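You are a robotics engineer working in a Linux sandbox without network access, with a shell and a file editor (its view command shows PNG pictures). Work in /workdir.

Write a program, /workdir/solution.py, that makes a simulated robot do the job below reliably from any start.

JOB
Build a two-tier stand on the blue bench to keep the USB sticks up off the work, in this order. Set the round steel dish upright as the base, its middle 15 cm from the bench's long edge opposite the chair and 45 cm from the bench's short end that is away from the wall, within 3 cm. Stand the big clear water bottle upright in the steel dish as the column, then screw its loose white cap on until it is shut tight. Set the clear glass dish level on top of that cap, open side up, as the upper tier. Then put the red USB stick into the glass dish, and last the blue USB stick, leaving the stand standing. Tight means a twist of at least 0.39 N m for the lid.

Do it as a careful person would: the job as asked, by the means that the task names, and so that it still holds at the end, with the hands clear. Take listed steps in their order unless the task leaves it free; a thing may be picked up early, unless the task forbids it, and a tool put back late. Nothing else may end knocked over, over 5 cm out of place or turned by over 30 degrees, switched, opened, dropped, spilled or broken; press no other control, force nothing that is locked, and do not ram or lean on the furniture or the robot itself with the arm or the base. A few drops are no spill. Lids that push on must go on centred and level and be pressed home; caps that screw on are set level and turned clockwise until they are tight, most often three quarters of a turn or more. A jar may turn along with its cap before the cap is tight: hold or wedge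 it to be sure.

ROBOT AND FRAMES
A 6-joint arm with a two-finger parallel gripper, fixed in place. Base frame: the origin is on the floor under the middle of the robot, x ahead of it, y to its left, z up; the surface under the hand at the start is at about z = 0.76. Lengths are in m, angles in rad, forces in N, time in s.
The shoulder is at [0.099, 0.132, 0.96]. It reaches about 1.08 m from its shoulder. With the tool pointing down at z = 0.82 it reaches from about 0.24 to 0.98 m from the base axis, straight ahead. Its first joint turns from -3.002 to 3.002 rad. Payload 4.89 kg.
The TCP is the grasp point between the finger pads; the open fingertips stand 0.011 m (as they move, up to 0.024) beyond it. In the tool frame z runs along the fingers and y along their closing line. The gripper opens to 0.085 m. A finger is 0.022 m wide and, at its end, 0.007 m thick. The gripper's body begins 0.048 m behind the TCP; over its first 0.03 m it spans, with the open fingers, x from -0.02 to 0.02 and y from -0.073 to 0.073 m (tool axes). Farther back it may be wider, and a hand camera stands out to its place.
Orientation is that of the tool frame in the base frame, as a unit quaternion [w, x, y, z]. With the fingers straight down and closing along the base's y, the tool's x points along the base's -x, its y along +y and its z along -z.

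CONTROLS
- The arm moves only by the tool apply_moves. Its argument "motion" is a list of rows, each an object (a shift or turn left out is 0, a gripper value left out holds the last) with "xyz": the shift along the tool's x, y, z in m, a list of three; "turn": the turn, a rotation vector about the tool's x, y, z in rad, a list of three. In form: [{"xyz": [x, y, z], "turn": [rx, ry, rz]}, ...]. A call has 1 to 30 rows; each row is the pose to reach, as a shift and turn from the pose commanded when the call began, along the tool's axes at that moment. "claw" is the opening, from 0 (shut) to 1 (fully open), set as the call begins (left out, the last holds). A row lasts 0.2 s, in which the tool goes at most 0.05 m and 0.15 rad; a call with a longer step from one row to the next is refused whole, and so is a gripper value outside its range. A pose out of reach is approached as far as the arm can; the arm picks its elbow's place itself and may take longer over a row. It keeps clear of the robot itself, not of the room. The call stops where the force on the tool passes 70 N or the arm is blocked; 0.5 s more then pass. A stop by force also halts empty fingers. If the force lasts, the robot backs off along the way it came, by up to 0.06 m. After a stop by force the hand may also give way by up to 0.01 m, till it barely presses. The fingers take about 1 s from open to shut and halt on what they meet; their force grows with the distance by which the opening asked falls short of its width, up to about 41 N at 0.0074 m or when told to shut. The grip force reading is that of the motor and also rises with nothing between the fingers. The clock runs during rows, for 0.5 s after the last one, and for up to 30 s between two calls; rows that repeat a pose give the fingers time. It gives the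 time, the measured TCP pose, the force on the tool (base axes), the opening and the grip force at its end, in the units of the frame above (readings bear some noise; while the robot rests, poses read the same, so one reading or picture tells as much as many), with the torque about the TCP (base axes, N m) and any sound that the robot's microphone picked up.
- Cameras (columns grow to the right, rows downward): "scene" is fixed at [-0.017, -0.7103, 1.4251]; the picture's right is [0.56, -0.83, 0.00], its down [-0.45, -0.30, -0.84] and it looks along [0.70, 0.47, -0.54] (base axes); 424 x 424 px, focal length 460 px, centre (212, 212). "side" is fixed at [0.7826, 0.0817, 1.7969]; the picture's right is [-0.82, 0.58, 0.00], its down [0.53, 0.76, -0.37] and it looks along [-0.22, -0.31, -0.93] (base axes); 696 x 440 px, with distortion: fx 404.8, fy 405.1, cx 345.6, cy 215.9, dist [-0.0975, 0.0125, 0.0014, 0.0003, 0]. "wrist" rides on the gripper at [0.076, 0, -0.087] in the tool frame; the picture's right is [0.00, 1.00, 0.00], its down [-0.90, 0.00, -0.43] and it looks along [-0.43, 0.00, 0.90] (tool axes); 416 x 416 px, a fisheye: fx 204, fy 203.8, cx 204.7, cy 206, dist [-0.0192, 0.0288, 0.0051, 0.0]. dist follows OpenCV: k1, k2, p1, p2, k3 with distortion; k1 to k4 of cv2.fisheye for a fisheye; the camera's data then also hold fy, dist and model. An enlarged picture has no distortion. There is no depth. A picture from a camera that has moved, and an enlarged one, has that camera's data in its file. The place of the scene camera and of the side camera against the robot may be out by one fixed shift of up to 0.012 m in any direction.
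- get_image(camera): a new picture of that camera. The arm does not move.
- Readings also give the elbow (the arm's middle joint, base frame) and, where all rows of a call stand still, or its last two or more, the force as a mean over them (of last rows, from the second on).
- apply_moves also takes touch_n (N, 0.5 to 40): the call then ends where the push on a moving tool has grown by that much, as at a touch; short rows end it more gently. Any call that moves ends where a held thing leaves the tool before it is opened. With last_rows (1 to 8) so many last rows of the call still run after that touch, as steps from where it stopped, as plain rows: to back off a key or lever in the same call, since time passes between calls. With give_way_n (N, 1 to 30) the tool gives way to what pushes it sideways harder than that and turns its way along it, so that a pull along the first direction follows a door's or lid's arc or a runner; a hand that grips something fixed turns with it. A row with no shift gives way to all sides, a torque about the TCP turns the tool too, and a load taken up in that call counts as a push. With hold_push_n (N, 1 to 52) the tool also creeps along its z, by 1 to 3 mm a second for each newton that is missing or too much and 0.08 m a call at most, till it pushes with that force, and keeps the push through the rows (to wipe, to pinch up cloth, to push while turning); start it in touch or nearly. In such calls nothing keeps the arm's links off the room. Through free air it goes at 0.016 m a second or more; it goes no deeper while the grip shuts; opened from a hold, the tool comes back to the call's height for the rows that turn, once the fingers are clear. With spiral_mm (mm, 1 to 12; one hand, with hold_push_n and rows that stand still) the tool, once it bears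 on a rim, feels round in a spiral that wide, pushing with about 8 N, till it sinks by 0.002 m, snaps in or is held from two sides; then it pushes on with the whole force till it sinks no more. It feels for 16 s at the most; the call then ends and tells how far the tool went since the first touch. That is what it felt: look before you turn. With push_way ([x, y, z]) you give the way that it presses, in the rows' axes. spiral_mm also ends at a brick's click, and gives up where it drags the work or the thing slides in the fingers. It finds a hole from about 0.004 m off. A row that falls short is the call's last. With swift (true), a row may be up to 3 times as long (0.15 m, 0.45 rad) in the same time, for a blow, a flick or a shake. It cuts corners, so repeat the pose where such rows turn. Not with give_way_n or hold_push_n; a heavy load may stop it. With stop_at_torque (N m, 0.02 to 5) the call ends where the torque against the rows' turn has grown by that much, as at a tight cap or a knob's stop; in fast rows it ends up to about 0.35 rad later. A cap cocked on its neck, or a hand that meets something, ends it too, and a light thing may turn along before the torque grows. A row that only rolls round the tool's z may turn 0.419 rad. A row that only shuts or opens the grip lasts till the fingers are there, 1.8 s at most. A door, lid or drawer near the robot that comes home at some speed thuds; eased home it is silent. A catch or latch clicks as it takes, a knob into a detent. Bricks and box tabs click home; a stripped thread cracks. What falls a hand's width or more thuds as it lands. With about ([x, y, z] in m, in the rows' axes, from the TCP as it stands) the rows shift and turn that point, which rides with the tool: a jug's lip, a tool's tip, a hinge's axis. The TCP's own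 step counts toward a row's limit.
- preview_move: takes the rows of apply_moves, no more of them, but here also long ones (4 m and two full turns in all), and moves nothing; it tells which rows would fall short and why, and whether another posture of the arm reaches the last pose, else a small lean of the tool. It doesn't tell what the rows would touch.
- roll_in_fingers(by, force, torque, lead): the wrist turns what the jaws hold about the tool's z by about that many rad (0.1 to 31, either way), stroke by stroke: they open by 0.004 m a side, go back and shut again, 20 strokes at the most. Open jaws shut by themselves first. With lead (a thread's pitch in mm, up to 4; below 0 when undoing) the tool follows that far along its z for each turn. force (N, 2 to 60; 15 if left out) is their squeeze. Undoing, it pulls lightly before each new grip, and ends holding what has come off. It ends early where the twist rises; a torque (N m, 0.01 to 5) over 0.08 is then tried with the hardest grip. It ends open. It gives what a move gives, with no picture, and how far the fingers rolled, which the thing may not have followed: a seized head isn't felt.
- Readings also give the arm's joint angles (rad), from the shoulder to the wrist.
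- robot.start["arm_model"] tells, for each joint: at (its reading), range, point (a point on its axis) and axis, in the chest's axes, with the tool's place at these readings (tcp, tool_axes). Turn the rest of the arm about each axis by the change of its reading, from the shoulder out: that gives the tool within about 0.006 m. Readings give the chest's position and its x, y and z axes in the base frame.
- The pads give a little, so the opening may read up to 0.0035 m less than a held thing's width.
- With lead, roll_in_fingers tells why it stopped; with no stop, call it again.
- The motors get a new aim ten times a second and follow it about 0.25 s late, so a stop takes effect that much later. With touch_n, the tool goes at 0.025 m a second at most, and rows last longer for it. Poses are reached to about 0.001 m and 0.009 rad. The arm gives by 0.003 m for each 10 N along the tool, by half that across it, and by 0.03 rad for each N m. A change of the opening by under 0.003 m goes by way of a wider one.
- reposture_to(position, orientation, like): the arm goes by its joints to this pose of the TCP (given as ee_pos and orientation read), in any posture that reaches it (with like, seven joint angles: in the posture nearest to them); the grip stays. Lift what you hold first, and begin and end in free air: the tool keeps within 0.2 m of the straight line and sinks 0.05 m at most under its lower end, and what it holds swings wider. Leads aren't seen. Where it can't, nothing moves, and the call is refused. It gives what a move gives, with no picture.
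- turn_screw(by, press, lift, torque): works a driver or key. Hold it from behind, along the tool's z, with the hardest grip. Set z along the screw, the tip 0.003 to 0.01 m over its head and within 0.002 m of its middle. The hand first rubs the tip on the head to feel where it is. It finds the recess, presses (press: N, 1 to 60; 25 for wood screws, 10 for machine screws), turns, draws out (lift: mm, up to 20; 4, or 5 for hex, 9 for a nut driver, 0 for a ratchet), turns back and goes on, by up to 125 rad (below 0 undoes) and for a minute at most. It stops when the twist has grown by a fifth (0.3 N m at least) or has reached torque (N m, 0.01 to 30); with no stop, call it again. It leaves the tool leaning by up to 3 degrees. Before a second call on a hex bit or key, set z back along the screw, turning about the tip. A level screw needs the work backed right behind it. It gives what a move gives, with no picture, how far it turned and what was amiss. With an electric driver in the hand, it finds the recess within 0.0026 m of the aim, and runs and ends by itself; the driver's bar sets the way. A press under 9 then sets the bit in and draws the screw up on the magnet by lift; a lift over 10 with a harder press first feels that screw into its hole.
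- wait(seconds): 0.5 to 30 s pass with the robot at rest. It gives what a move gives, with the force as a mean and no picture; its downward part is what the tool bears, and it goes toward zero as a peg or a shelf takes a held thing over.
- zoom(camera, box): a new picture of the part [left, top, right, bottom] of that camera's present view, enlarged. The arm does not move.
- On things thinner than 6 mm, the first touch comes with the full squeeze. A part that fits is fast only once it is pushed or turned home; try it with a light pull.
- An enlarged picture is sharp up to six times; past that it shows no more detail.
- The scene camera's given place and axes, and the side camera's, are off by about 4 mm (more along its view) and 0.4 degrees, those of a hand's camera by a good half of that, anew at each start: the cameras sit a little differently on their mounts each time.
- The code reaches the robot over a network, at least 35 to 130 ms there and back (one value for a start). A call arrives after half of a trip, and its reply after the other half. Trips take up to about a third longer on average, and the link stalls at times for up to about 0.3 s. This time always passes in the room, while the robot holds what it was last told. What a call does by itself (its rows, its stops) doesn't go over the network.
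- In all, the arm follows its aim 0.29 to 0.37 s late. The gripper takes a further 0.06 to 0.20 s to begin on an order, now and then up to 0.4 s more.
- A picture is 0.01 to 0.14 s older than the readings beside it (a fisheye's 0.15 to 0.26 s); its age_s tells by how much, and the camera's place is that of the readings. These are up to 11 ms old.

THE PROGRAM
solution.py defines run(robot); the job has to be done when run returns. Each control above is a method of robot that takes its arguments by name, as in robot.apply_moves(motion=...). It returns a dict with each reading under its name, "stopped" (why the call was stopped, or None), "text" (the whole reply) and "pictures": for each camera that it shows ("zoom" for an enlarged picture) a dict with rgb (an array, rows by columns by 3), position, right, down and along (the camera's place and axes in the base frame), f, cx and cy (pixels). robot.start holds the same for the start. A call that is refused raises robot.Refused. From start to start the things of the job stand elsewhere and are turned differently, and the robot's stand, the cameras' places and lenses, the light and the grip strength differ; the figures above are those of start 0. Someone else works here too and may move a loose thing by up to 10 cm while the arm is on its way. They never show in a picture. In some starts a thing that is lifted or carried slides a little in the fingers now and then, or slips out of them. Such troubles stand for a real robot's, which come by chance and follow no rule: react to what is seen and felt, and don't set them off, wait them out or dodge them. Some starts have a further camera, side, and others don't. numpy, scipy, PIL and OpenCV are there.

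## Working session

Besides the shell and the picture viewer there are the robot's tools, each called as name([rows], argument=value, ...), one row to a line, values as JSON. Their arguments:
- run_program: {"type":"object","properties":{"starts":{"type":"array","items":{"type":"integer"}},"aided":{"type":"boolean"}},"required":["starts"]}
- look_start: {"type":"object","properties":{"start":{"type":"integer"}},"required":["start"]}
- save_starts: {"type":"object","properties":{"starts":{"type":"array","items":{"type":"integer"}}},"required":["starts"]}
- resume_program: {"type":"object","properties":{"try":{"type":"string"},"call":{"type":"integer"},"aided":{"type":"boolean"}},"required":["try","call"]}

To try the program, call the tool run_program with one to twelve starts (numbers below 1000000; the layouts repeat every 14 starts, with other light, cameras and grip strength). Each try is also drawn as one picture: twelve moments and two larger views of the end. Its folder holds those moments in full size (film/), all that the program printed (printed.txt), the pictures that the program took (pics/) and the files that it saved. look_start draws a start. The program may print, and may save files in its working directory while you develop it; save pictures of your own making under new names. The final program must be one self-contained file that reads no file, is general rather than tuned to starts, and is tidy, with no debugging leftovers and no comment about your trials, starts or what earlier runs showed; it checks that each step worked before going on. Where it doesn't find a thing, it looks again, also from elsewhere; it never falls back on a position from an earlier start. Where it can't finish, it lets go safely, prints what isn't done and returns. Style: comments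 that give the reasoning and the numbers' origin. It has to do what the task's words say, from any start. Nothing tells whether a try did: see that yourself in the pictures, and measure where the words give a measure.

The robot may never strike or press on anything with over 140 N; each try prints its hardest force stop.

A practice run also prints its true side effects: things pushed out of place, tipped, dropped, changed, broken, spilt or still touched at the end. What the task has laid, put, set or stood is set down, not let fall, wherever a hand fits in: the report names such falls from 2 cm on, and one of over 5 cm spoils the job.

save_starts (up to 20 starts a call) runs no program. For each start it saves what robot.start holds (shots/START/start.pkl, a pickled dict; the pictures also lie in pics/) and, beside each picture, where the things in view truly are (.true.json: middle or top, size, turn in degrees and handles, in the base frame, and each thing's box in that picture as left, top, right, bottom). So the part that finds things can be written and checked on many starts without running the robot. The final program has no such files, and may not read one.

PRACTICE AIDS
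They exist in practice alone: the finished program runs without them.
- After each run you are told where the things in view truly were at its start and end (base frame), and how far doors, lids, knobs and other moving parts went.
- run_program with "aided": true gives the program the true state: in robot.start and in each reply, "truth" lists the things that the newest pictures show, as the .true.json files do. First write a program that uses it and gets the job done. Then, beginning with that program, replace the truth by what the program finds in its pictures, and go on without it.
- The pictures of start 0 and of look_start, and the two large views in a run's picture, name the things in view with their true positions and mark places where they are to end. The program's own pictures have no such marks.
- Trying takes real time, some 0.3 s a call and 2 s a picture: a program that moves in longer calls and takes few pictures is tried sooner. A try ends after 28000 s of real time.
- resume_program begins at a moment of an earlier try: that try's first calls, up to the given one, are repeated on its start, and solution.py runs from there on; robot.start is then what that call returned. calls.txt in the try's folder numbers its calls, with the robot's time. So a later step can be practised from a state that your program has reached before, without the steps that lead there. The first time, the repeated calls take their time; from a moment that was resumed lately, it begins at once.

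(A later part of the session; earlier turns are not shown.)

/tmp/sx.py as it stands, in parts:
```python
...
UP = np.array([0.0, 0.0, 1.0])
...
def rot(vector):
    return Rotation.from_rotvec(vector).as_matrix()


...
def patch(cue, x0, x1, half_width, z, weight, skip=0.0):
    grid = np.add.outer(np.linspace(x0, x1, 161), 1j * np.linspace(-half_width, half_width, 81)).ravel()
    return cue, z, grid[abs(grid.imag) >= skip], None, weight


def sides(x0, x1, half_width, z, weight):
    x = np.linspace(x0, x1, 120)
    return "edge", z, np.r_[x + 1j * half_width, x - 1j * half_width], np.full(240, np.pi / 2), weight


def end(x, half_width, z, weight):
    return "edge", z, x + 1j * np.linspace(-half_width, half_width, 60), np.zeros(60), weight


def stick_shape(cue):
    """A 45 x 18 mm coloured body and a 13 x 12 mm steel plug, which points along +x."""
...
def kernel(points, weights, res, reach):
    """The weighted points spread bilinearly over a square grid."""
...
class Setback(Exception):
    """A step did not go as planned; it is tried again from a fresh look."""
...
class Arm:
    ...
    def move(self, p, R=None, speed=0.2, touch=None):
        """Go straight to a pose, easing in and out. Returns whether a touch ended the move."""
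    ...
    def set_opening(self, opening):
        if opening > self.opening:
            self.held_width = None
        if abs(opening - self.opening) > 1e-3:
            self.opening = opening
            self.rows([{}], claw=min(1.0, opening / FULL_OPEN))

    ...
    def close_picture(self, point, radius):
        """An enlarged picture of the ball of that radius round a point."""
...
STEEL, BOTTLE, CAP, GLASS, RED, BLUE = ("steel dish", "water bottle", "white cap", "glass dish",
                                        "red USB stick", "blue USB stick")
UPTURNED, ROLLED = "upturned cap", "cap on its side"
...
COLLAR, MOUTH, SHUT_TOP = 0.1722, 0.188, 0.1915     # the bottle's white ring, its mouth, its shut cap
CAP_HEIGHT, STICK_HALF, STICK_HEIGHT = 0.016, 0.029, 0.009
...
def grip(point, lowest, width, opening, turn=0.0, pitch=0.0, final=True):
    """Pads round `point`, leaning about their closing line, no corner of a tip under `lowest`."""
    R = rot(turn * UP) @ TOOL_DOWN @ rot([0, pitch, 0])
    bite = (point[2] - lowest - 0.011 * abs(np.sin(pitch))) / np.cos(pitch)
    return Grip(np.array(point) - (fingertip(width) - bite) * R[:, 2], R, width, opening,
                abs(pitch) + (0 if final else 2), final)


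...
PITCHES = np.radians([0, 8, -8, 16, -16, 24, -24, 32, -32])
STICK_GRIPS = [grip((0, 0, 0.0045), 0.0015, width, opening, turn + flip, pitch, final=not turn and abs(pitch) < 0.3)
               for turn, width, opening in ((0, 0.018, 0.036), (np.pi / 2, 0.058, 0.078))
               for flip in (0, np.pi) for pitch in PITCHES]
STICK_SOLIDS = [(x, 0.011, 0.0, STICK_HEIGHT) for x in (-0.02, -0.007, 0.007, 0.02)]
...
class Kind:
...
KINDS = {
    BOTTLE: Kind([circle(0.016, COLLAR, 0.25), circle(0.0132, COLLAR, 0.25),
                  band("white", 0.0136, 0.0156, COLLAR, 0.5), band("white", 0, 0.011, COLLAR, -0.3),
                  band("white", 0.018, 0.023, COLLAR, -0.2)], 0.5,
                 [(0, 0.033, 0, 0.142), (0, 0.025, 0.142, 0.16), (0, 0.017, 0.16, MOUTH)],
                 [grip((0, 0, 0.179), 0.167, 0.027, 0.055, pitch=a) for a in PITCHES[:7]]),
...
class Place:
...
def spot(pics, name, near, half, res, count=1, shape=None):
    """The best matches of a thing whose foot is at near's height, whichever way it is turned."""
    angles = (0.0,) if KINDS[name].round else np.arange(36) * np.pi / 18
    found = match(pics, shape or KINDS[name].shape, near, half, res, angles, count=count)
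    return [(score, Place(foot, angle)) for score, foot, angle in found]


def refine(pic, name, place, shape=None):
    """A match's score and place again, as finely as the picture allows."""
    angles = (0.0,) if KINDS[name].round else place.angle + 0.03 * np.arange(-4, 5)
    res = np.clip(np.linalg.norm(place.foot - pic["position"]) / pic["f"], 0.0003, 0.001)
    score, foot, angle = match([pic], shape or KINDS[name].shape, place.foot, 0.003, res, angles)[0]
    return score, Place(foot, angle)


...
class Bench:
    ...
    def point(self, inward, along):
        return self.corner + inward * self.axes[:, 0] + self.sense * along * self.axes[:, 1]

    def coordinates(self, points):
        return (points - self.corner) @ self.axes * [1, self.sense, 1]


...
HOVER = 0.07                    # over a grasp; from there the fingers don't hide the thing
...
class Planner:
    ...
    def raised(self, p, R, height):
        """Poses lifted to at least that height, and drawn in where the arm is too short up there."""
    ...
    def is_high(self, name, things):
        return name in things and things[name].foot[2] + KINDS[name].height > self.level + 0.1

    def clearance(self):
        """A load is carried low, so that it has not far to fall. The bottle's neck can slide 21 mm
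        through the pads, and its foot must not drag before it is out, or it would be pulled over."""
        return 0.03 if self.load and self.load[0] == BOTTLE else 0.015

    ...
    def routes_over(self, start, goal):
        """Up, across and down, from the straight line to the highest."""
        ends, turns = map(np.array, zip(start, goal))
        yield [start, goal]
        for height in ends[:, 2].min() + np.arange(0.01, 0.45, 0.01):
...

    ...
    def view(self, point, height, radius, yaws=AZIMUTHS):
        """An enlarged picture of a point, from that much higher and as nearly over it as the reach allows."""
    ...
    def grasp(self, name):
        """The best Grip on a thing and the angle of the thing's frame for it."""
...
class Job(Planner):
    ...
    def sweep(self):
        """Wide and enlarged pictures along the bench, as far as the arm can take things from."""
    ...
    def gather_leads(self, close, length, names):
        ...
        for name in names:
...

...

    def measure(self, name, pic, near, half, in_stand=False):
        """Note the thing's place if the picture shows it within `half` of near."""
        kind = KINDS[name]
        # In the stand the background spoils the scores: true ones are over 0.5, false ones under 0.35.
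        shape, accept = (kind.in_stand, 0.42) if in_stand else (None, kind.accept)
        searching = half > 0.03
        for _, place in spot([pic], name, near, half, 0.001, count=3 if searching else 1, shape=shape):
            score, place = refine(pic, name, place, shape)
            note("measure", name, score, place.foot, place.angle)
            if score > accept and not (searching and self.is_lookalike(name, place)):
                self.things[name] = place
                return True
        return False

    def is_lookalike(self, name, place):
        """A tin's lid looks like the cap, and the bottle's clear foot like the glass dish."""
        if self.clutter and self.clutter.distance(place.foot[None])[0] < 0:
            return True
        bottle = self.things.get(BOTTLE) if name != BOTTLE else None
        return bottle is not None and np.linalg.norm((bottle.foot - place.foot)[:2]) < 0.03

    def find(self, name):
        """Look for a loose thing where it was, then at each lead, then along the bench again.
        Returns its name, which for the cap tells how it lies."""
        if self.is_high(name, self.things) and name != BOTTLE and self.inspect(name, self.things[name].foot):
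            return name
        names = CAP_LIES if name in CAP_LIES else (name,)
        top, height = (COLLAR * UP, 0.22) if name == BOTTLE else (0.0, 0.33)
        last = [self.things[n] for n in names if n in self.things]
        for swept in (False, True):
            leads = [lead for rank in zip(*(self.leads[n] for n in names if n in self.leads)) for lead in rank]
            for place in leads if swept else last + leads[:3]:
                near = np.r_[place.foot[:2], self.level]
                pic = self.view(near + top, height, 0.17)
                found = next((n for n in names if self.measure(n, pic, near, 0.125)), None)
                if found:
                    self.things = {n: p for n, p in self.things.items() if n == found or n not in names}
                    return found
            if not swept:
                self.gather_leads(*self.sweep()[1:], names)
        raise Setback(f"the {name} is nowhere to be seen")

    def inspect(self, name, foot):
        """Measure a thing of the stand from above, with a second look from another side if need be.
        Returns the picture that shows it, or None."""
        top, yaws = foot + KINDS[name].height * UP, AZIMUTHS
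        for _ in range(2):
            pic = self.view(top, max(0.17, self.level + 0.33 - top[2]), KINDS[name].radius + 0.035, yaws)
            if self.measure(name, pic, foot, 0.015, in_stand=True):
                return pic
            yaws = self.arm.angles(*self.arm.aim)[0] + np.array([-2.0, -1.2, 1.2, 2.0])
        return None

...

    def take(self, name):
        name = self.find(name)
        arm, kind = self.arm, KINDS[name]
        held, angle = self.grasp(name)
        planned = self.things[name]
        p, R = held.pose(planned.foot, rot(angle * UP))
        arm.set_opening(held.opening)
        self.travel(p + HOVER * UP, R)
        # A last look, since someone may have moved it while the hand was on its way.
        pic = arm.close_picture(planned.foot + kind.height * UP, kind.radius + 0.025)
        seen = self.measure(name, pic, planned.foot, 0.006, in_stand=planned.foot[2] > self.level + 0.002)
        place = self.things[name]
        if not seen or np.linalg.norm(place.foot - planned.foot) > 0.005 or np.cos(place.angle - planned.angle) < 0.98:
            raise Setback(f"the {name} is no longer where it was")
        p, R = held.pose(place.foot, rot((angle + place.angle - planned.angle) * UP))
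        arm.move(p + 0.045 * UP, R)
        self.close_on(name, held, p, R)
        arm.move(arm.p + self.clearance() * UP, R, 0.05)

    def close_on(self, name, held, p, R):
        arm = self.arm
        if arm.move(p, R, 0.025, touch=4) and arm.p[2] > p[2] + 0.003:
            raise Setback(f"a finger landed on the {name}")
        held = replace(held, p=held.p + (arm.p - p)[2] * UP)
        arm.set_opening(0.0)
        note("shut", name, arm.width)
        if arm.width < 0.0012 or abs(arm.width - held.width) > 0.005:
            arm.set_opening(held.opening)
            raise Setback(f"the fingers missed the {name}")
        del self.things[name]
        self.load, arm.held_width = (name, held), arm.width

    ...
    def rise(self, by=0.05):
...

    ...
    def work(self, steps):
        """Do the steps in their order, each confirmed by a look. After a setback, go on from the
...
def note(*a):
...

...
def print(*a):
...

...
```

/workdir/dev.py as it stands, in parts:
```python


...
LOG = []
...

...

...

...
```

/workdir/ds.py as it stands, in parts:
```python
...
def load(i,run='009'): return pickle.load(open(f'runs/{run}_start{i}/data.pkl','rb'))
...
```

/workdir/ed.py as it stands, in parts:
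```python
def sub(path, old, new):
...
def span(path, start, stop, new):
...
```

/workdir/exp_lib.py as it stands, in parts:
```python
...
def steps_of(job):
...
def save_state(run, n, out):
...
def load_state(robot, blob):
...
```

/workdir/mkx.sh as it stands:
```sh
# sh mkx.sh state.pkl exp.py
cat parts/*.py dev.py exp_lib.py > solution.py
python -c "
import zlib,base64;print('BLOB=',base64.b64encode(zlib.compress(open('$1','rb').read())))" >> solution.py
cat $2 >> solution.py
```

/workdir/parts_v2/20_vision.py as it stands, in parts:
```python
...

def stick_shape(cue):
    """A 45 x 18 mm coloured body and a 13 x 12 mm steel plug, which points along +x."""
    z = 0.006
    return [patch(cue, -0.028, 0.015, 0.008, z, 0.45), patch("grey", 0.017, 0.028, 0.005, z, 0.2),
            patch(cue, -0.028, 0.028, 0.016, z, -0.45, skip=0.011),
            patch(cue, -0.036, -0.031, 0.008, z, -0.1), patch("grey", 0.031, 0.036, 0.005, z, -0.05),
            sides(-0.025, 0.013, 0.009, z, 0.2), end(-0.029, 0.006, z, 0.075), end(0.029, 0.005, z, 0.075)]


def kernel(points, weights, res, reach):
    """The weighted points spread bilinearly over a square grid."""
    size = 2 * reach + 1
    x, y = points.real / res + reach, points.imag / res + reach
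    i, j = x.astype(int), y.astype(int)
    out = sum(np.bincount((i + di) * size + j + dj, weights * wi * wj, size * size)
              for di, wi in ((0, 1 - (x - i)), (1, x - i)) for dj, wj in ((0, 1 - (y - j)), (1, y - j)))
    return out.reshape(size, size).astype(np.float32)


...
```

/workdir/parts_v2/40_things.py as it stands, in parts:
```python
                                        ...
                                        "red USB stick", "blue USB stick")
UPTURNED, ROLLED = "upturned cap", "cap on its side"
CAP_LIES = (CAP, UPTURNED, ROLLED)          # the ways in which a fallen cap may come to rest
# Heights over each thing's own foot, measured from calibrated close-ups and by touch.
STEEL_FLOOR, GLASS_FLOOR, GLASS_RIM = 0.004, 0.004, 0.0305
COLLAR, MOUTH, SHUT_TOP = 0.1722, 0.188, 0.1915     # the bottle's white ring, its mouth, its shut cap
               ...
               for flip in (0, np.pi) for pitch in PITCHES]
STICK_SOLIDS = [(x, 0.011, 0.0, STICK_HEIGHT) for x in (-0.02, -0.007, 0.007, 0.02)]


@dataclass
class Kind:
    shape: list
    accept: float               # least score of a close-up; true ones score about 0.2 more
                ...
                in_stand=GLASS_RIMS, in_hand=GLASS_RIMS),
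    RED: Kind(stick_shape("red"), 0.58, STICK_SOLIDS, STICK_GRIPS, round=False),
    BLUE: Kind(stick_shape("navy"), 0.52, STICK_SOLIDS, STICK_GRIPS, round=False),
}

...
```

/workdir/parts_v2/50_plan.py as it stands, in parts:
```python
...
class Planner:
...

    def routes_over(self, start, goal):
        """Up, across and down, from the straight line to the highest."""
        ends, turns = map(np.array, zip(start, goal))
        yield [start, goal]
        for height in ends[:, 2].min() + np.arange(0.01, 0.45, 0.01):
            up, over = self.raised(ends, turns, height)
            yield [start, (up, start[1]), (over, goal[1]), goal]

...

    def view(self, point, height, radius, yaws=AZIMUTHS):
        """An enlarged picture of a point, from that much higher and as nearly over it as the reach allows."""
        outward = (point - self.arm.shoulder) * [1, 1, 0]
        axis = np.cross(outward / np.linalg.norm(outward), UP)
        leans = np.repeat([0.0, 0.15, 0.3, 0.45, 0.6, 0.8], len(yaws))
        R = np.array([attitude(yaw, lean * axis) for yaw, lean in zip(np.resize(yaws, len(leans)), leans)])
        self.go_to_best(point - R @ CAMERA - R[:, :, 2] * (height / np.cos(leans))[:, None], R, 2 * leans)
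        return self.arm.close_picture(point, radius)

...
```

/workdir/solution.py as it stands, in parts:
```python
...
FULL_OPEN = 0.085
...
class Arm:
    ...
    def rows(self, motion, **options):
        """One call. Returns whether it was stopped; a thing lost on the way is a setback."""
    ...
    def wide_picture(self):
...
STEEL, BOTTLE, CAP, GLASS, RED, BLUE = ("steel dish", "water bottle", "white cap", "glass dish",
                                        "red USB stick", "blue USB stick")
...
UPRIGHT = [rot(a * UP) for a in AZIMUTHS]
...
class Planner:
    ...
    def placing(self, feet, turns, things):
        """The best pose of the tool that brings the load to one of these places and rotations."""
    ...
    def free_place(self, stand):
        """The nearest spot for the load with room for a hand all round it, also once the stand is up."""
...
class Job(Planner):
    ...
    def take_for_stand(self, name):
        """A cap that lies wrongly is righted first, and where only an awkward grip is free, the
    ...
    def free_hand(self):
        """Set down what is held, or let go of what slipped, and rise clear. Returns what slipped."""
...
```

View /workdir/v/a.png

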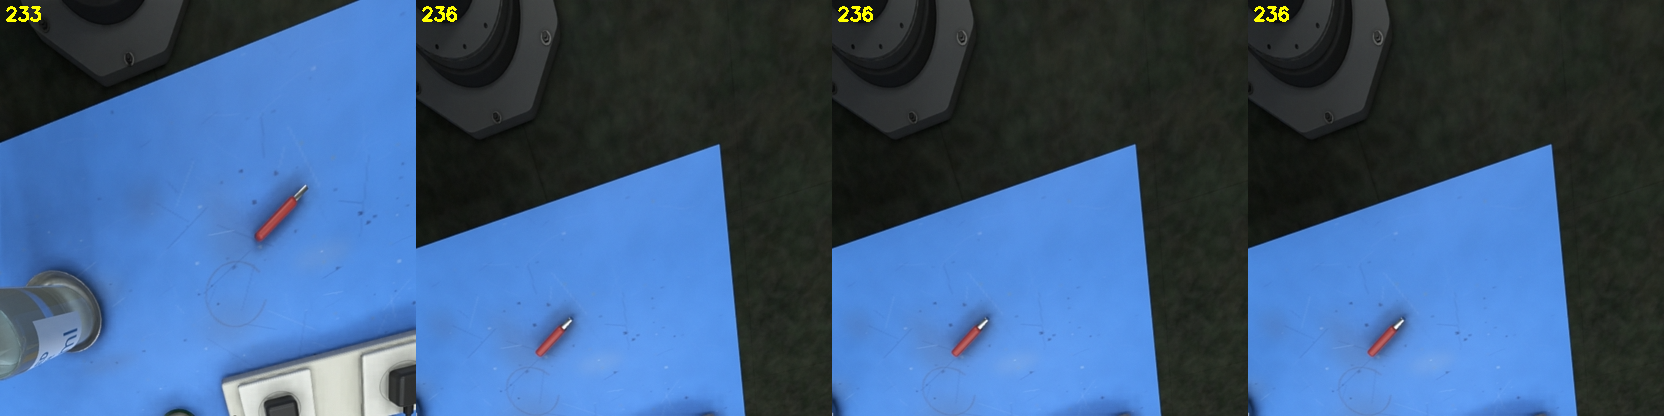

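```bash
cd /workdir && cat > /tmp/e1.py <<'E'
import sys; sys.path.insert(0,'/workdir')
from ed import *
span('p', "    def routes_over(self, start, goal):", "    def view(self", '''    def ways_over(self, start, goal):
        """The straight line, then ever higher ones."""
        ends, turns = map(np.array, zip(start, goal))
        for height in ends[:, 2].min() + np.arange(0, 0.45, 0.01):
            yield list(zip(self.raised(ends, turns, height), turns))

    def ways_round(self, start, goal):
        """Through a point just over the bench, either straight or climbing only at that point."""
        bench, held = self.clutter.bench, self.load[1]
        along = bench.coordinates(np.array([start[0], goal[0]]))[:, 1]
        grid = np.meshgrid(np.arange(0.07, 0.3, 0.035), np.arange(max(along.min() - 0.15, 0.06), along.max() + 0.15, 0.035),
                           self.clearance() + np.array([0, 0.025]))
        inward, along, height = (g.reshape(-1, 1) for g in grid)
        for R in (start[1], goal[1]):
            p = bench.point(inward, along) + height * UP + R @ held.R.T @ held.p
            gaps = self.gaps(p, np.broadcast_to(R, (len(p), 3, 3)), self.arm.width, self.things)
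            for q in p[np.min(list(gaps.values()), 0) > 0.012]:
                yield [start, (q, R), goal]
                if abs(goal[0] - start[0])[2] > 0.1:
                    down, up = (np.r_[q[:2], max(q[2], end[0][2])] for end in (start, goal))
                    yield [start, (down, R), (q, R), (up, goal[1]), goal]

    def exposure(self, route):
        """A route's length, weighted by the load's height over the bench."""
        p = np.array([pose[0] for pose in route])
        height = np.maximum(p[:, 2] - self.level - self.load[1].p[2], 0) + 0.02
        return np.linalg.norm(np.diff(p, axis=0), axis=1) @ (height[1:] + height[:-1]) / 2

    def travel(self, p, R):
        """Take the hand to a pose by a clear way. A load goes round things rather than over them.
        The columns over both ends were checked when those poses were chosen."""
        start, goal = self.arm.aim, (p, R)
        ways = self.ways_over(start, goal)
        if self.load:
            ways = sorted([*ways, *self.ways_round(start, goal)], key=lambda way: self.exposure([start, *way, goal]))
        way = next(filter(self.is_clear, ways), None)
        if way is None:
            raise Setback("there is no clear way")
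        if self.load:
            note("route", *[q - self.level * UP for q, _ in [start, *way, goal]], [r is way for r in ways].index(True))
        for before, pose in zip([start, *way], [*way, goal]):
            if np.linalg.norm(pose[0] - before[0]) > 1e-4 or not np.allclose(pose[1], before[1]):
                self.arm.move(*pose, 0.12 if self.load else 0.22)       # gently with a load: the bottle is open

''')
span('v', "def stick_shape(cue):", "def kernel(", '''def stick_shape(cue, body, plug, z):
    """A coloured body 45 mm long and a steel plug, which points along +x, of these half widths."""
    return [patch(cue, -0.028, 0.015, body - 0.001, z, 0.45), patch("grey", 0.017, 0.028, plug - 0.001, z, 0.2),
            patch(cue, -0.028, 0.028, body + 0.007, z, -0.45, skip=body + 0.002),
            patch(cue, -0.036, -0.031, body - 0.001, z, -0.1), patch("grey", 0.031, 0.036, plug - 0.001, z, -0.05),
            sides(-0.025, 0.013, body, z, 0.2), end(-0.029, 0.67 * body, z, 0.075), end(0.029, plug - 0.001, z, 0.075)]


''')
sub('t', '''UPTURNED, ROLLED = "upturned cap", "cap on its side"
CAP_LIES = (CAP, UPTURNED, ROLLED)          # the ways in which a fallen cap may come to rest
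''', '''UPTURNED, ROLLED = "upturned cap", "cap on its side"
ON_EDGE = {RED: "red USB stick on its edge", BLUE: "blue USB stick on its edge"}
LIES = [(CAP, UPTURNED, ROLLED), *ON_EDGE.items()]      # the ways in which a fallen thing may come to rest
''')
sub('t', '''STICK_SOLIDS = [(x, 0.011, 0.0, STICK_HEIGHT) for x in (-0.02, -0.007, 0.007, 0.02)]
''', '''STICK_SOLIDS = [(x, 0.011, 0.0, STICK_HEIGHT) for x in (-0.02, -0.007, 0.007, 0.02)]
# A stick on its edge is pushed over by one finger, high up, as the hand half shuts beside it.
EDGE_PUSHES = [grip((-0.005, side * 0.015, 0.016), 0.012, 0.016, 0.05, flip, pitch, final=False)
               for side in (1, -1) for flip in (0, np.pi) for pitch in PITCHES]
EDGE_SOLIDS = [(x, r, 0.0, 0.018) for x, r, _, _ in STICK_SOLIDS]
''')
sub('t', '''    RED: Kind(stick_shape("red"), 0.58, STICK_SOLIDS, STICK_GRIPS, round=False),
    BLUE: Kind(stick_shape("navy"), 0.52, STICK_SOLIDS, STICK_GRIPS, round=False),
''', '''    RED: Kind(stick_shape("red", 0.009, 0.006, 0.006), 0.58, STICK_SOLIDS, STICK_GRIPS, round=False),
    BLUE: Kind(stick_shape("navy", 0.009, 0.006, 0.006), 0.52, STICK_SOLIDS, STICK_GRIPS, round=False),
    ON_EDGE[RED]: Kind(stick_shape("red", 0.005, 0.0025, 0.012), 0.58, EDGE_SOLIDS, EDGE_PUSHES, round=False),
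    ON_EDGE[BLUE]: Kind(stick_shape("navy", 0.005, 0.0025, 0.012), 0.52, EDGE_SOLIDS, EDGE_PUSHES, round=False),
''')
E
python /tmp/e1.py; grep -n "CAP_LIES" parts/*.py; cat replay.py | head -40
```

```text
parts/60_job.py:136:        names = CAP_LIES if name in CAP_LIES else (name,)
parts/60_job.py:261:        for lie in CAP_LIES[CAP_LIES.index(lie):]:
"""Replay a logged try through its own solution.py and collect the pictures given to match()."""
import importlib.util, pickle, sys, inspect, numpy as np
class Fake:
    class Refused(Exception): pass
    def __init__(s, D): s.start, s.log, s.k = D['start'], D['log'], 0
    def __getattr__(s, n):
        def call(**kw):
            e = s.log[s.k]; s.k += 1
            assert e['call'] == n, (s.k, n, e['call'])
            return e
        return call
def replay(run):
    spec = importlib.util.spec_from_file_location('sol', f'runs/{run}/solution.py'); m = importlib.util.module_from_spec(spec)
    sys.modules['sol'] = m; spec.loader.exec_module(m)
    fake = Fake(pickle.load(open(f'runs/{run}/log.pkl', 'rb'))); out = []
    m._print = lambda *a: None
    J = m.Job(fake)
    close = J.arm.close_picture
    def spy(point, radius):
        pic = close(point, radius)
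        st = [f.function for f in inspect.stack()[1:5]]
        out.append(dict(k=fake.k, pic={a: b for a, b in pic.items() if a != 'relative'}, by=st, point=point, p=J.arm.p, R=J.arm.R, level=J.level,
                        load=J.load and (J.load[0], J.load[1].p, J.load[1].R), things={n: (q.foot.copy(), q.angle) for n, q in J.things.items()},
                        truth=fake.log[fake.k - 1].get('truth')))
        return pic
    J.arm.close_picture = spy
    try: J.run()
    except Exception as e: print(run, 'ended', repr(e))
    pickle.dump(out, open(f'runs/{run}/views.pkl', 'wb'))
if __name__ == '__main__':
    for r in sys.argv[1:]: replay(r)
```

```bash
cd /workdir && cat > /tmp/e2.py <<'E'
import sys; sys.path.insert(0,'/workdir')
from ed import *
span('j', "    def measure(self, name, pic", "    def is_lookalike", '''    def measure(self, name, pic, near, half, in_stand=False):
        """Note the thing's place if the picture shows it within `half` of near."""
        kind = KINDS[name]
        # In the stand the background spoils the scores: true ones are over 0.5, false ones under 0.35.
        shape, accept = (kind.in_stand, 0.42) if in_stand else (None, kind.accept)
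        score, place = refine(pic, name, spot([pic], name, near, half, 0.001, shape=shape)[0][1], shape)
        note("measure", name, score, place.foot, place.angle)
        if score > accept:
            self.things[name] = place
        return score > accept

    def search(self, lies, pic, near):
        """Note the best match of any of a thing's lies anywhere in the picture, and return that lie."""
        matches = [(*refine(pic, lie, place), lie) for lie in lies for _, place in spot([pic], lie, near, 0.125, 0.001, count=3)]
        for score, place, lie in sorted(matches, key=lambda m: -m[0]):
            note("search", lie, score, place.foot, place.angle, *[f"{m[2][-4:]}{m[0]:.2f}" for m in matches])
            if score > KINDS[lie].accept and not self.is_lookalike(lie, place):
                self.things = {n: p for n, p in self.things.items() if n not in lies} | {lie: place}
                return lie
        return None

''')
span('j', "    def find(self, name):", "    def inspect(", '''    def find(self, name):
        """Look for a loose thing where it was, then at each lead, then along the bench again.
        Returns its name, which also tells how it lies."""
        if self.is_high(name, self.things) and name != BOTTLE and self.inspect(name, self.things[name].foot):
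            return name
        lies = next((lies for lies in LIES if name in lies), (name,))
        top, height = (COLLAR * UP, 0.22) if name == BOTTLE else (0.0, 0.33)
        last = [self.things[lie] for lie in lies if lie in self.things]
        for swept in (False, True):
            leads = [lead for rank in zip(*(self.leads[lie] for lie in lies if lie in self.leads)) for lead in rank]
            for place in leads if swept else last + leads[:3]:
                near = np.r_[place.foot[:2], self.level]
                found = self.search(lies, self.view(near + top, height, 0.17), near)
                if found:
                    return found
            if not swept:
                self.gather_leads(*self.sweep()[1:], lies)
        raise Setback(f"the {name} is nowhere to be seen")

''')
span('j', "    def take(self, name):", "    def close_on(", '''    def approach(self, name):
        """Bring the open hand to just over a thing. Returns the Grip and the tool's pose for it."""
        arm, kind, planned = self.arm, KINDS[name], self.things[name]
        held, angle = self.grasp(name)
        p, R = held.pose(planned.foot, rot(angle * UP))
        arm.set_opening(held.opening)
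        self.travel(p + HOVER * UP, R)
        # A last look, since someone may have moved it while the hand was on its way.
        pic = arm.close_picture(planned.foot + kind.height * UP, kind.radius + 0.025)
        seen = self.measure(name, pic, planned.foot, 0.006, in_stand=planned.foot[2] > self.level + 0.002)
        place = self.things[name]
        if not seen or np.linalg.norm(place.foot - planned.foot) > 0.005 or np.cos(place.angle - planned.angle) < 0.98:
            raise Setback(f"the {name} is no longer where it was")
        p, R = held.pose(place.foot, rot((angle + place.angle - planned.angle) * UP))
        arm.move(p + 0.045 * UP, R)
        return held, p, R

    def take(self, name):
        name = self.find(name)
        if name in ON_EDGE.values():
            push, p, R = self.approach(name)
            self.arm.move(p, R, 0.025, touch=4)
            self.arm.set_opening(push.width)
            self.rise()
            name = self.find(name)
            if name in ON_EDGE.values():
                raise Setback(f"the {name} did not fall flat")
        self.close_on(name, *self.approach(name))
        self.arm.move(self.arm.p + self.clearance() * UP, speed=0.05)

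''')
sub('j', "for lie in CAP_LIES[CAP_LIES.index(lie):]:", "for lie in (UPTURNED, ROLLED) if lie == UPTURNED else (ROLLED,):")
E
python /tmp/e2.py; cat parts/*.py dev.py exp_lib.py > /tmp/sx.py; cp /tmp/sx.py /tmp/sx_new.py
cat runs/022_start22/solution.py exp_lib.py > /tmp/sx22.py; cd /tmp && python -c "
import sx22 as sx; sx.save_state('022_start22',6,'/workdir/st22.pkl')"; cd /workdir
cat > exp_edge.py <<'E'

def _run(robot):
    J = load_state(robot, BLOB)
    J.things[RED] = Place(np.array([0.76, 0.069, J.level]), 1.8)
    left = J.work(steps_of(J)[6:])
    print(left)
E
sh mkx.sh st22.pkl exp_edge.py
```

```text
calls 213
```

resume_program(try="022_start22", call=230, aided=true)

```text
start 22: the program ran to its end; ended at 749 s after 171 calls; force stops 0; side effects: stick is still touched; picture: runs/023_start22/film.png
truly, at the start (base frame, m): steel parts dish middle [0.792, -0.121, 0.768], turned -123.0 degrees; bare bench strip top [0.74, -0.6, 0.76], turned 90.0 degrees; distilled water bottle middle [0.824, 0.012, 0.854], turned 72.0 degrees; glass dish middle [0.688, -0.343, 0.775], turned 16.0 degrees; lid middle [0.72, 0.17, 0.768], turned 90.0 degrees; usb stick middle [0.69, 0.24, 0.764], turned 104.0 degrees; usb stick middle [0.849, -0.409, 0.764], turned -61.0 degrees
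truly, at the end (base frame, m): steel parts dish middle [0.758, -0.096, 0.768], turned -124.0 degrees; bare bench strip top [0.74, -0.6, 0.76], turned 90.0 degrees; distilled water bottle middle [0.76, -0.099, 0.858], turned 73.0 degrees; glass dish middle [0.688, -0.343, 0.775], turned 16.0 degrees; lid middle [0.76, -0.099, 0.947], turned -21.0 degrees; usb stick middle [0.831, -0.138, 1.017], turned 150.0 degrees; usb stick middle [0.849, -0.409, 0.764], turned -61.0 degrees; lid middle [0.92, -0.335, 0.878], turned 100.0 degrees; battery tester middle [0.975, -0.15, 0.767], turned 90.0 degrees; solder reel middle [0.93, -0.02, 0.772], turned 90.0 degrees; alcohol bottle middle [0.92, -0.335, 0.821], turned 100.0 degrees; battery test button middle [1.009, -0.119, 0.775], slid to -0.0 (shut 0.0, open 0.002); soldering station plug middle [0.925, 0.11, 0.794], turned 90.0 degrees; soldering iron rest middle [1.105, -0.035, 0.784], turned 90.0 degrees; soldering station cord middle [1.008, 0.109, 0.781]; soldering iron middle [1.105, -0.035, 0.796], turned 90.0 degrees
truly, parts that move: soldering station dial turns from 0 (shut) to 240 (open) degrees: 0 at the start, 0 to 0 on the way, 0 at the end; battery test button slides from 0 (shut) to 2 (open) mm: -0 at the start, -0 to -0 on the way, -0 at the end; soldering station power switch turns from -12 (shut) to 12 (open) degrees: -12 at the start, -12 to -12 on the way, -12 at the end
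[21] put the red stick in: the glass dish is no longer where it was
[44] put the red stick in: the glass dish is no longer where it was
[65] put the red stick in: the glass dish is no longer where it was
[86] put the red stick in: the glass dish is no longer where it was
[106] put the red stick in: the glass dish is no longer where it was
[127] put the red stick in: the glass dish is no longer where it was
[149] put the red stick in: the glass dish is no longer where it was
[171] put the red stick in: the glass dish is no longer where it was
[171] [('put the red stick in', <function steps_of.<locals>.<lambda> at 0x7f9af3948ea0>, 'red USB stick'), ('put the blue stick in', <function steps_of.<locals>.<lambda> at 0x7f9af3949120>, 'blue USB stick')]
```

```bash
cd /workdir && head -14 runs/023_start22/notes.txt | cut -c1-200; python lg.py 023_start22 1 3 UG | cut -c1-300; python lg.py 022_start22 186 213 G | grep -v zoom | cut -c1-200 | head -24; grep -n STEP runs/022_start22/notes.txt | head -8; sed -n '1,3p;229,232p' runs/023_start22/calls.txt;  sed -n '229,232p' runs/022_start22/calls.txt
```

```text
[1] STEP put the red stick in
[4] search red USB stick on its edge 0.4231 [0.8872,0.0801,0.7605] 4.7304 tick0.35 tick0.24 tick0.24 edge0.42 edge0.32 edge0.28
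[4] search red USB stick 0.3472 [0.8871,0.0795,0.7605] 4.7654 tick0.35 tick0.24 tick0.24 edge0.42 edge0.32 edge0.28
[4] search red USB stick on its edge 0.3212 [0.887,0.1303,0.7605] 1.5592 tick0.35 tick0.24 tick0.24 edge0.42 edge0.32 edge0.28
[4] search red USB stick on its edge 0.281 [0.8782,0.1886,0.7605] 1.1761 tick0.35 tick0.24 tick0.24 edge0.42 edge0.32 edge0.28
[4] search red USB stick 0.2426 [0.8864,0.1306,0.7605] 4.706 tick0.35 tick0.24 tick0.24 edge0.42 edge0.32 edge0.28
[4] search red USB stick 0.2374 [0.8793,0.1838,0.7605] 1.0299 tick0.35 tick0.24 tick0.24 edge0.42 edge0.32 edge0.28
[8] search red USB stick 0.8982 [0.6905,0.2411,0.7605] 1.82 tick0.90 tick0.33 tick0.27 edge0.71 edge0.32 edge0.28
[8] grasp red USB stick 0.1033 0.
[11] measure red USB stick 0.9185 [0.6906,0.2393,0.7605] 1.8256
[14] shut red USB stick 0.0177
[15] route [0.691,0.239,0.0409] [0.691,0.239,0.2809] [0.8405,-0.121,0.2809] [0.8405,-0.121,0.2755] 420.
[21] measure glass dish 0.087 [0.7513,-0.1044,0.956] 0.
[21] PRINT put the red stick in: the glass dish is no longer where it was
1 get_i 0 {'camera': 'wrist'} tNone pNone FNone MNone wNone  |usb [0.69,0.24,0.764] 104.0 0 |usb [0.849,-0.409,0.764] -61.0 0 |gla [0.688,-0.343,0.775] 16.0 0
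2 apply 9 {} t390.1 p[0.8326,0.0488,1.0015] F[-0.2,-0.4,0.1] M[0.04,0.0,-0.02] w0.036  |usb [0.69,0.24,0.764] 104.0 0 |usb [0.849,-0.409,0.764] -61.0 0 |gla [0.688,-0.343,0.775] 16.0 0
3 apply 1 {} t391.0 p[0.8325,0.0487,1.0015] F[-0.1,0.5,0.5] M[-0.01,-0.01,0.03] w0.036  |usb [0.69,0.24,0.764] 104.0 0 |usb [0.849,-0.409,0.764] -61.0 0 |gla [0.688,-0.343,0.775] 16.0 0
187 apply 10 {} t307.6 p[0.7613,-0.3238,1.0048] F[0.5,-0.1,0.0] M[0.0,-0.01,0.0] w0.0853  |gla [0.688,-0.343,0.775] 16.0 0
188 apply 1 {} t308.5 p[0.7614,-0.3234,1.0049] F[-0.3,0.4,-0.5] M[0.0,0.01,0.0] w0.0853  |gla [0.688,-0.343,0.775] 16.0 0
190 apply 9 {} t311.6 p[0.6879,-0.3424,0.8501] F[1.2,-0.1,-0.2] M[0.02,0.01,-0.01] w0.0853  |gla [0.688,-0.343,0.775] 16.0 0
191 apply 1 {} t312.6 p[0.688,-0.3424,0.8501] F[0.0,0.8,0.1] M[-0.03,-0.02,0.01] w0.0853  |gla [0.688,-0.343,0.775] 16.0 0
193 apply 1 {} t313.9 p[0.687,-0.3427,0.8285] F[0.0,0.6,-0.3] M[0.01,-0.03,0.02] w0.0853  |gla [0.688,-0.343,0.775] 16.0 0
194 apply 10 {'touch_n': 4} t316.6 p[0.6885,-0.3434,0.7825] F[-0.7,-0.5,0.4] M[0.0,-0.01,0.03] w0.0853  |gla [0.688,-0.343,0.775] 16.0 0
195 apply 1 {'claw': 0.0} t318.8 p[0.6885,-0.3433,0.7828] F[0.2,-0.6,2.8] M[0.08,0.0,0.01] w0.0688  |gla [0.688,-0.343,0.775] 16.0 0
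196 apply 6 {} t320.8 p[0.6886,-0.3429,0.7987] F[0.4,-0.8,-0.1] M[0.05,0.02,0.02] w0.0688  |gla [0.688,-0.343,0.791] 16.0 1
197 apply 13 {} t327.3 p[0.689,-0.3421,1.0079] F[1.0,-0.2,0.3] M[-0.01,-0.01,-0.01] w0.0688  |gla [0.688,-0.342,1.0] 16.0 1
198 apply 16 {} t331.3 p[0.824,-0.1161,1.0089] F[-0.2,-0.3,-0.7] M[0.03,-0.01,0.02] w0.0688  |gla [0.823,-0.116,1.001] 16.0 0
199 apply 1 {} t332.3 p[0.8244,-0.1151,1.0023] F[0.6,0.3,-0.7] M[0.0,0.03,0.01] w0.0688  |gla [0.824,-0.115,0.995] 16.0 0
200 apply 1 {} t333.2 p[0.8244,-0.1151,1.0025] F[0.2,0.3,-1.0] M[0.0,-0.01,0.01] w0.0688  |gla [0.824,-0.115,0.995] 16.0 0
202 apply 1 {} t334.4 p[0.8244,-0.1151,1.0024] F[0.6,0.6,-0.4] M[0.04,0.0,-0.02] w0.0688  |gla [0.824,-0.115,0.995] 16.0 0
204 apply 1 {} t335.8 p[0.8229,-0.1157,1.0175] F[-0.2,1.4,-0.1] M[-0.01,-0.03,-0.04] w0.0688  |gla [0.822,-0.116,1.01] 16.0 0
205 apply 7 {} t338.0 p[0.7632,-0.0981,1.0192] F[0.2,0.4,-1.1] M[0.01,0.05,0.0] w0.0688  |gla [0.762,-0.098,1.012] 16.0 0
206 apply 1 {} t339.0 p[0.7633,-0.0985,0.9966] F[0.3,0.7,-0.7] M[-0.02,0.03,-0.01] w0.0688  |gla [0.763,-0.098,0.989] 16.0 0
207 apply 3 {'touch_n': 4} t340.3 p[0.7618,-0.0998,0.9859] F[-0.2,0.8,-0.6] M[-0.02,0.04,0.0] w0.0688  |gla [0.761,-0.1,0.978] 16.0 0
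208 apply 20 {'touch_n': 2.5} t343.4 p[0.7628,-0.1001,0.9781] F[0.1,-0.1,-0.3] M[0.0,0.03,0.02] w0.0688 stopped in row 12: the force on the tool changed b |gla [0.762,-0.1,0.97] 16.0 0
209 apply 1 {'claw': 1.0} t344.7 p[0.7628,-0.1001,0.9781] F[-0.5,0.2,0.1] M[0.0,-0.04,-0.02] w0.0852  |gla [0.762,-0.1,0.97] 16.0 0
210 apply 9 {} t347.3 p[0.7628,-0.0995,1.0272] F[-0.2,0.4,0.0] M[0.02,0.0,-0.01] w0.0852  |gla [0.762,-0.1,0.97] 16.0 0
211 apply 6 {} t349.4 p[0.8351,-0.1163,1.0696] F[-0.5,0.3,0.3] M[-0.05,-0.03,-0.02] w0.0852  |gla [0.762,-0.1,0.97] 16.0 0
212 apply 1 {} t350.3 p[0.8351,-0.1164,1.0696] F[-1.0,0.7,-0.3] M[-0.01,-0.01,-0.01] w0.0852  |gla [0.762,-0.1,0.97] 16.0 0
1:[1] STEP find the things
9:[81] STEP set the steel dish as the base
17:[102] STEP stand the bottle in it
28:[131] STEP screw the cap on
42:[165] STEP tighten the cap
53:[186] STEP set the glass dish on the cap
64:[213] STEP put the red stick in
94:[305] STEP put the red stick in
1 0.1 s get_image
2 3.3 s apply_moves
3 4.4 s apply_moves
229 384.8 s apply_moves
230 387.3 s apply_moves
231 387.4 s get_image
232 390.1 s apply_moves
229 385.3 s apply_moves
230 387.8 s apply_moves
231 390.5 s apply_moves
232 391.4 s apply_moves
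```

View /workdir/runs/023_start22/film.png

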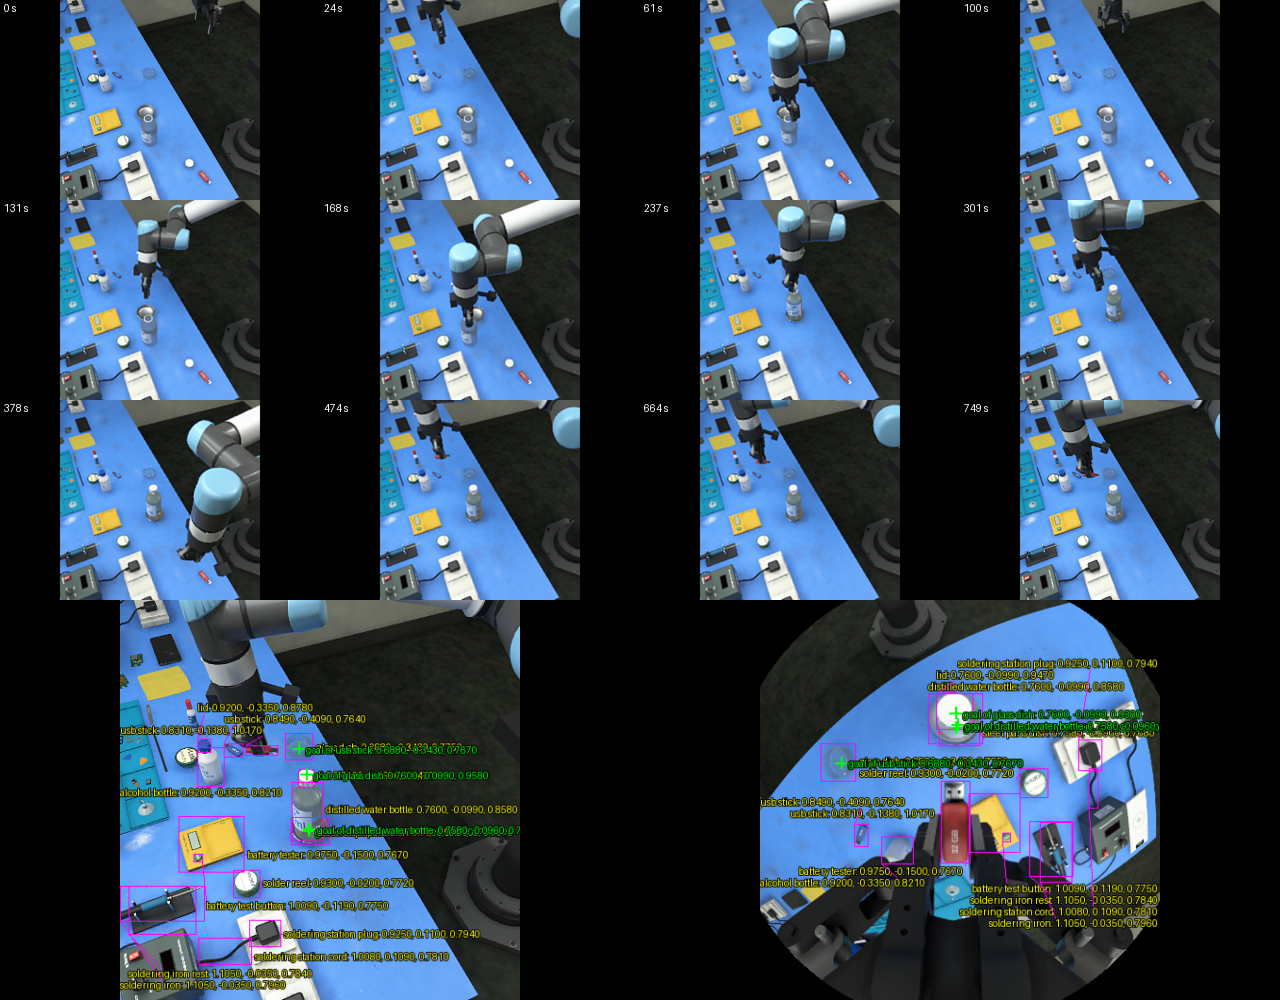

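```bash
cd /workdir && cat > /tmp/e3.py <<'E'
import sys; sys.path.insert(0,'/workdir')
from ed import *
sub('p', '''                if abs(goal[0] - start[0])[2] > 0.1:
                    down, up = (np.r_[q[:2], max(q[2], end[0][2])] for end in (start, goal))
                    yield [start, (down, R), (q, R), (up, goal[1]), goal]
''', '''                if abs(goal[0] - start[0])[2] > 0.1:
                    a, b = start[0] + 0.01 * UP, goal[0] + 0.01 * UP
                    yield [(a, start[1]), (np.r_[q[:2], a[2]], R), (np.r_[q[:2], b[2]], R), (b, goal[1])]
''')
sub('p', '"""Through a point just over the bench, either straight or climbing only at that point."""', '"""Through a point just over the bench, either straight or changing height only there."""')
E
python /tmp/e3.py
cat > exp_drop.py <<'E'

def _run(robot):
    J = Job(robot); arm = J.arm
    J.work(steps_of(J)[:1])
    rng = np.random.default_rng(int(abs(J.goal[0]) * 1e6))
    TN = {RED: 'usb stick', BLUE: 'usb stick', CAP: 'lid', GLASS: 'glass dish'}
    for name in PLAN:
        for attempt in range(4):
            try:
                J.take_for_stand(name); break
            except Setback as s:
                print('SETBACK', name, s); J.free_hand()
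        else:
            print('GAVE UP', name); continue
        spot_ = J.free_place(J.goal)
        spot_ = J.bench.point(0.15, J.bench.coordinates(spot_)[1])
        p, R = J.placing(spot_, UPRIGHT, J.things)
        J.travel(p + 0.24 * UP, R)
        lean = rng.normal(size=2) * (0.6 if name in (RED, BLUE) else 0.1)
        arm.move(arm.p, rot([*np.clip(lean, -.7, .7), 0]) @ R)
        held = J.load[1]; J.load = None; arm.held_width = None
        d = arm.R.T @ J.bench.axes[:, 1] * 0.02 * rng.choice([-1, 1])
        arm.opening = min(FULL_OPEN, held.width + 0.012)
        arm.rows([{'xyz': (d * k).tolist()} for k in (1, 2, 3)], claw=arm.opening / FULL_OPEN)
        arm.move(arm.p, R)
        J.things[name] = Place(np.r_[arm.p[:2], J.level])
        arm.wide_picture()
        t = [x for x in LOG[-1].get('truth', []) if x['name'] == TN[name] and x['centre'][2] < 0.8]
        t = min(t, key=lambda x: np.linalg.norm(np.array(x['centre'][:2]) - arm.p[:2])) if t else None
        print('DROP', name, t and (t['centre'], t['tilt'], round(float(np.linalg.norm(np.array(t['centre'][:2]) - arm.p[:2])), 3)))
        J.find(name)
E
cat parts/*.py dev.py exp_lib.py exp_drop.py > solution.py; echo "PLAN=[RED,BLUE]*4+[GLASS]*3" >> solution.py
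```

```text
(no output)
```

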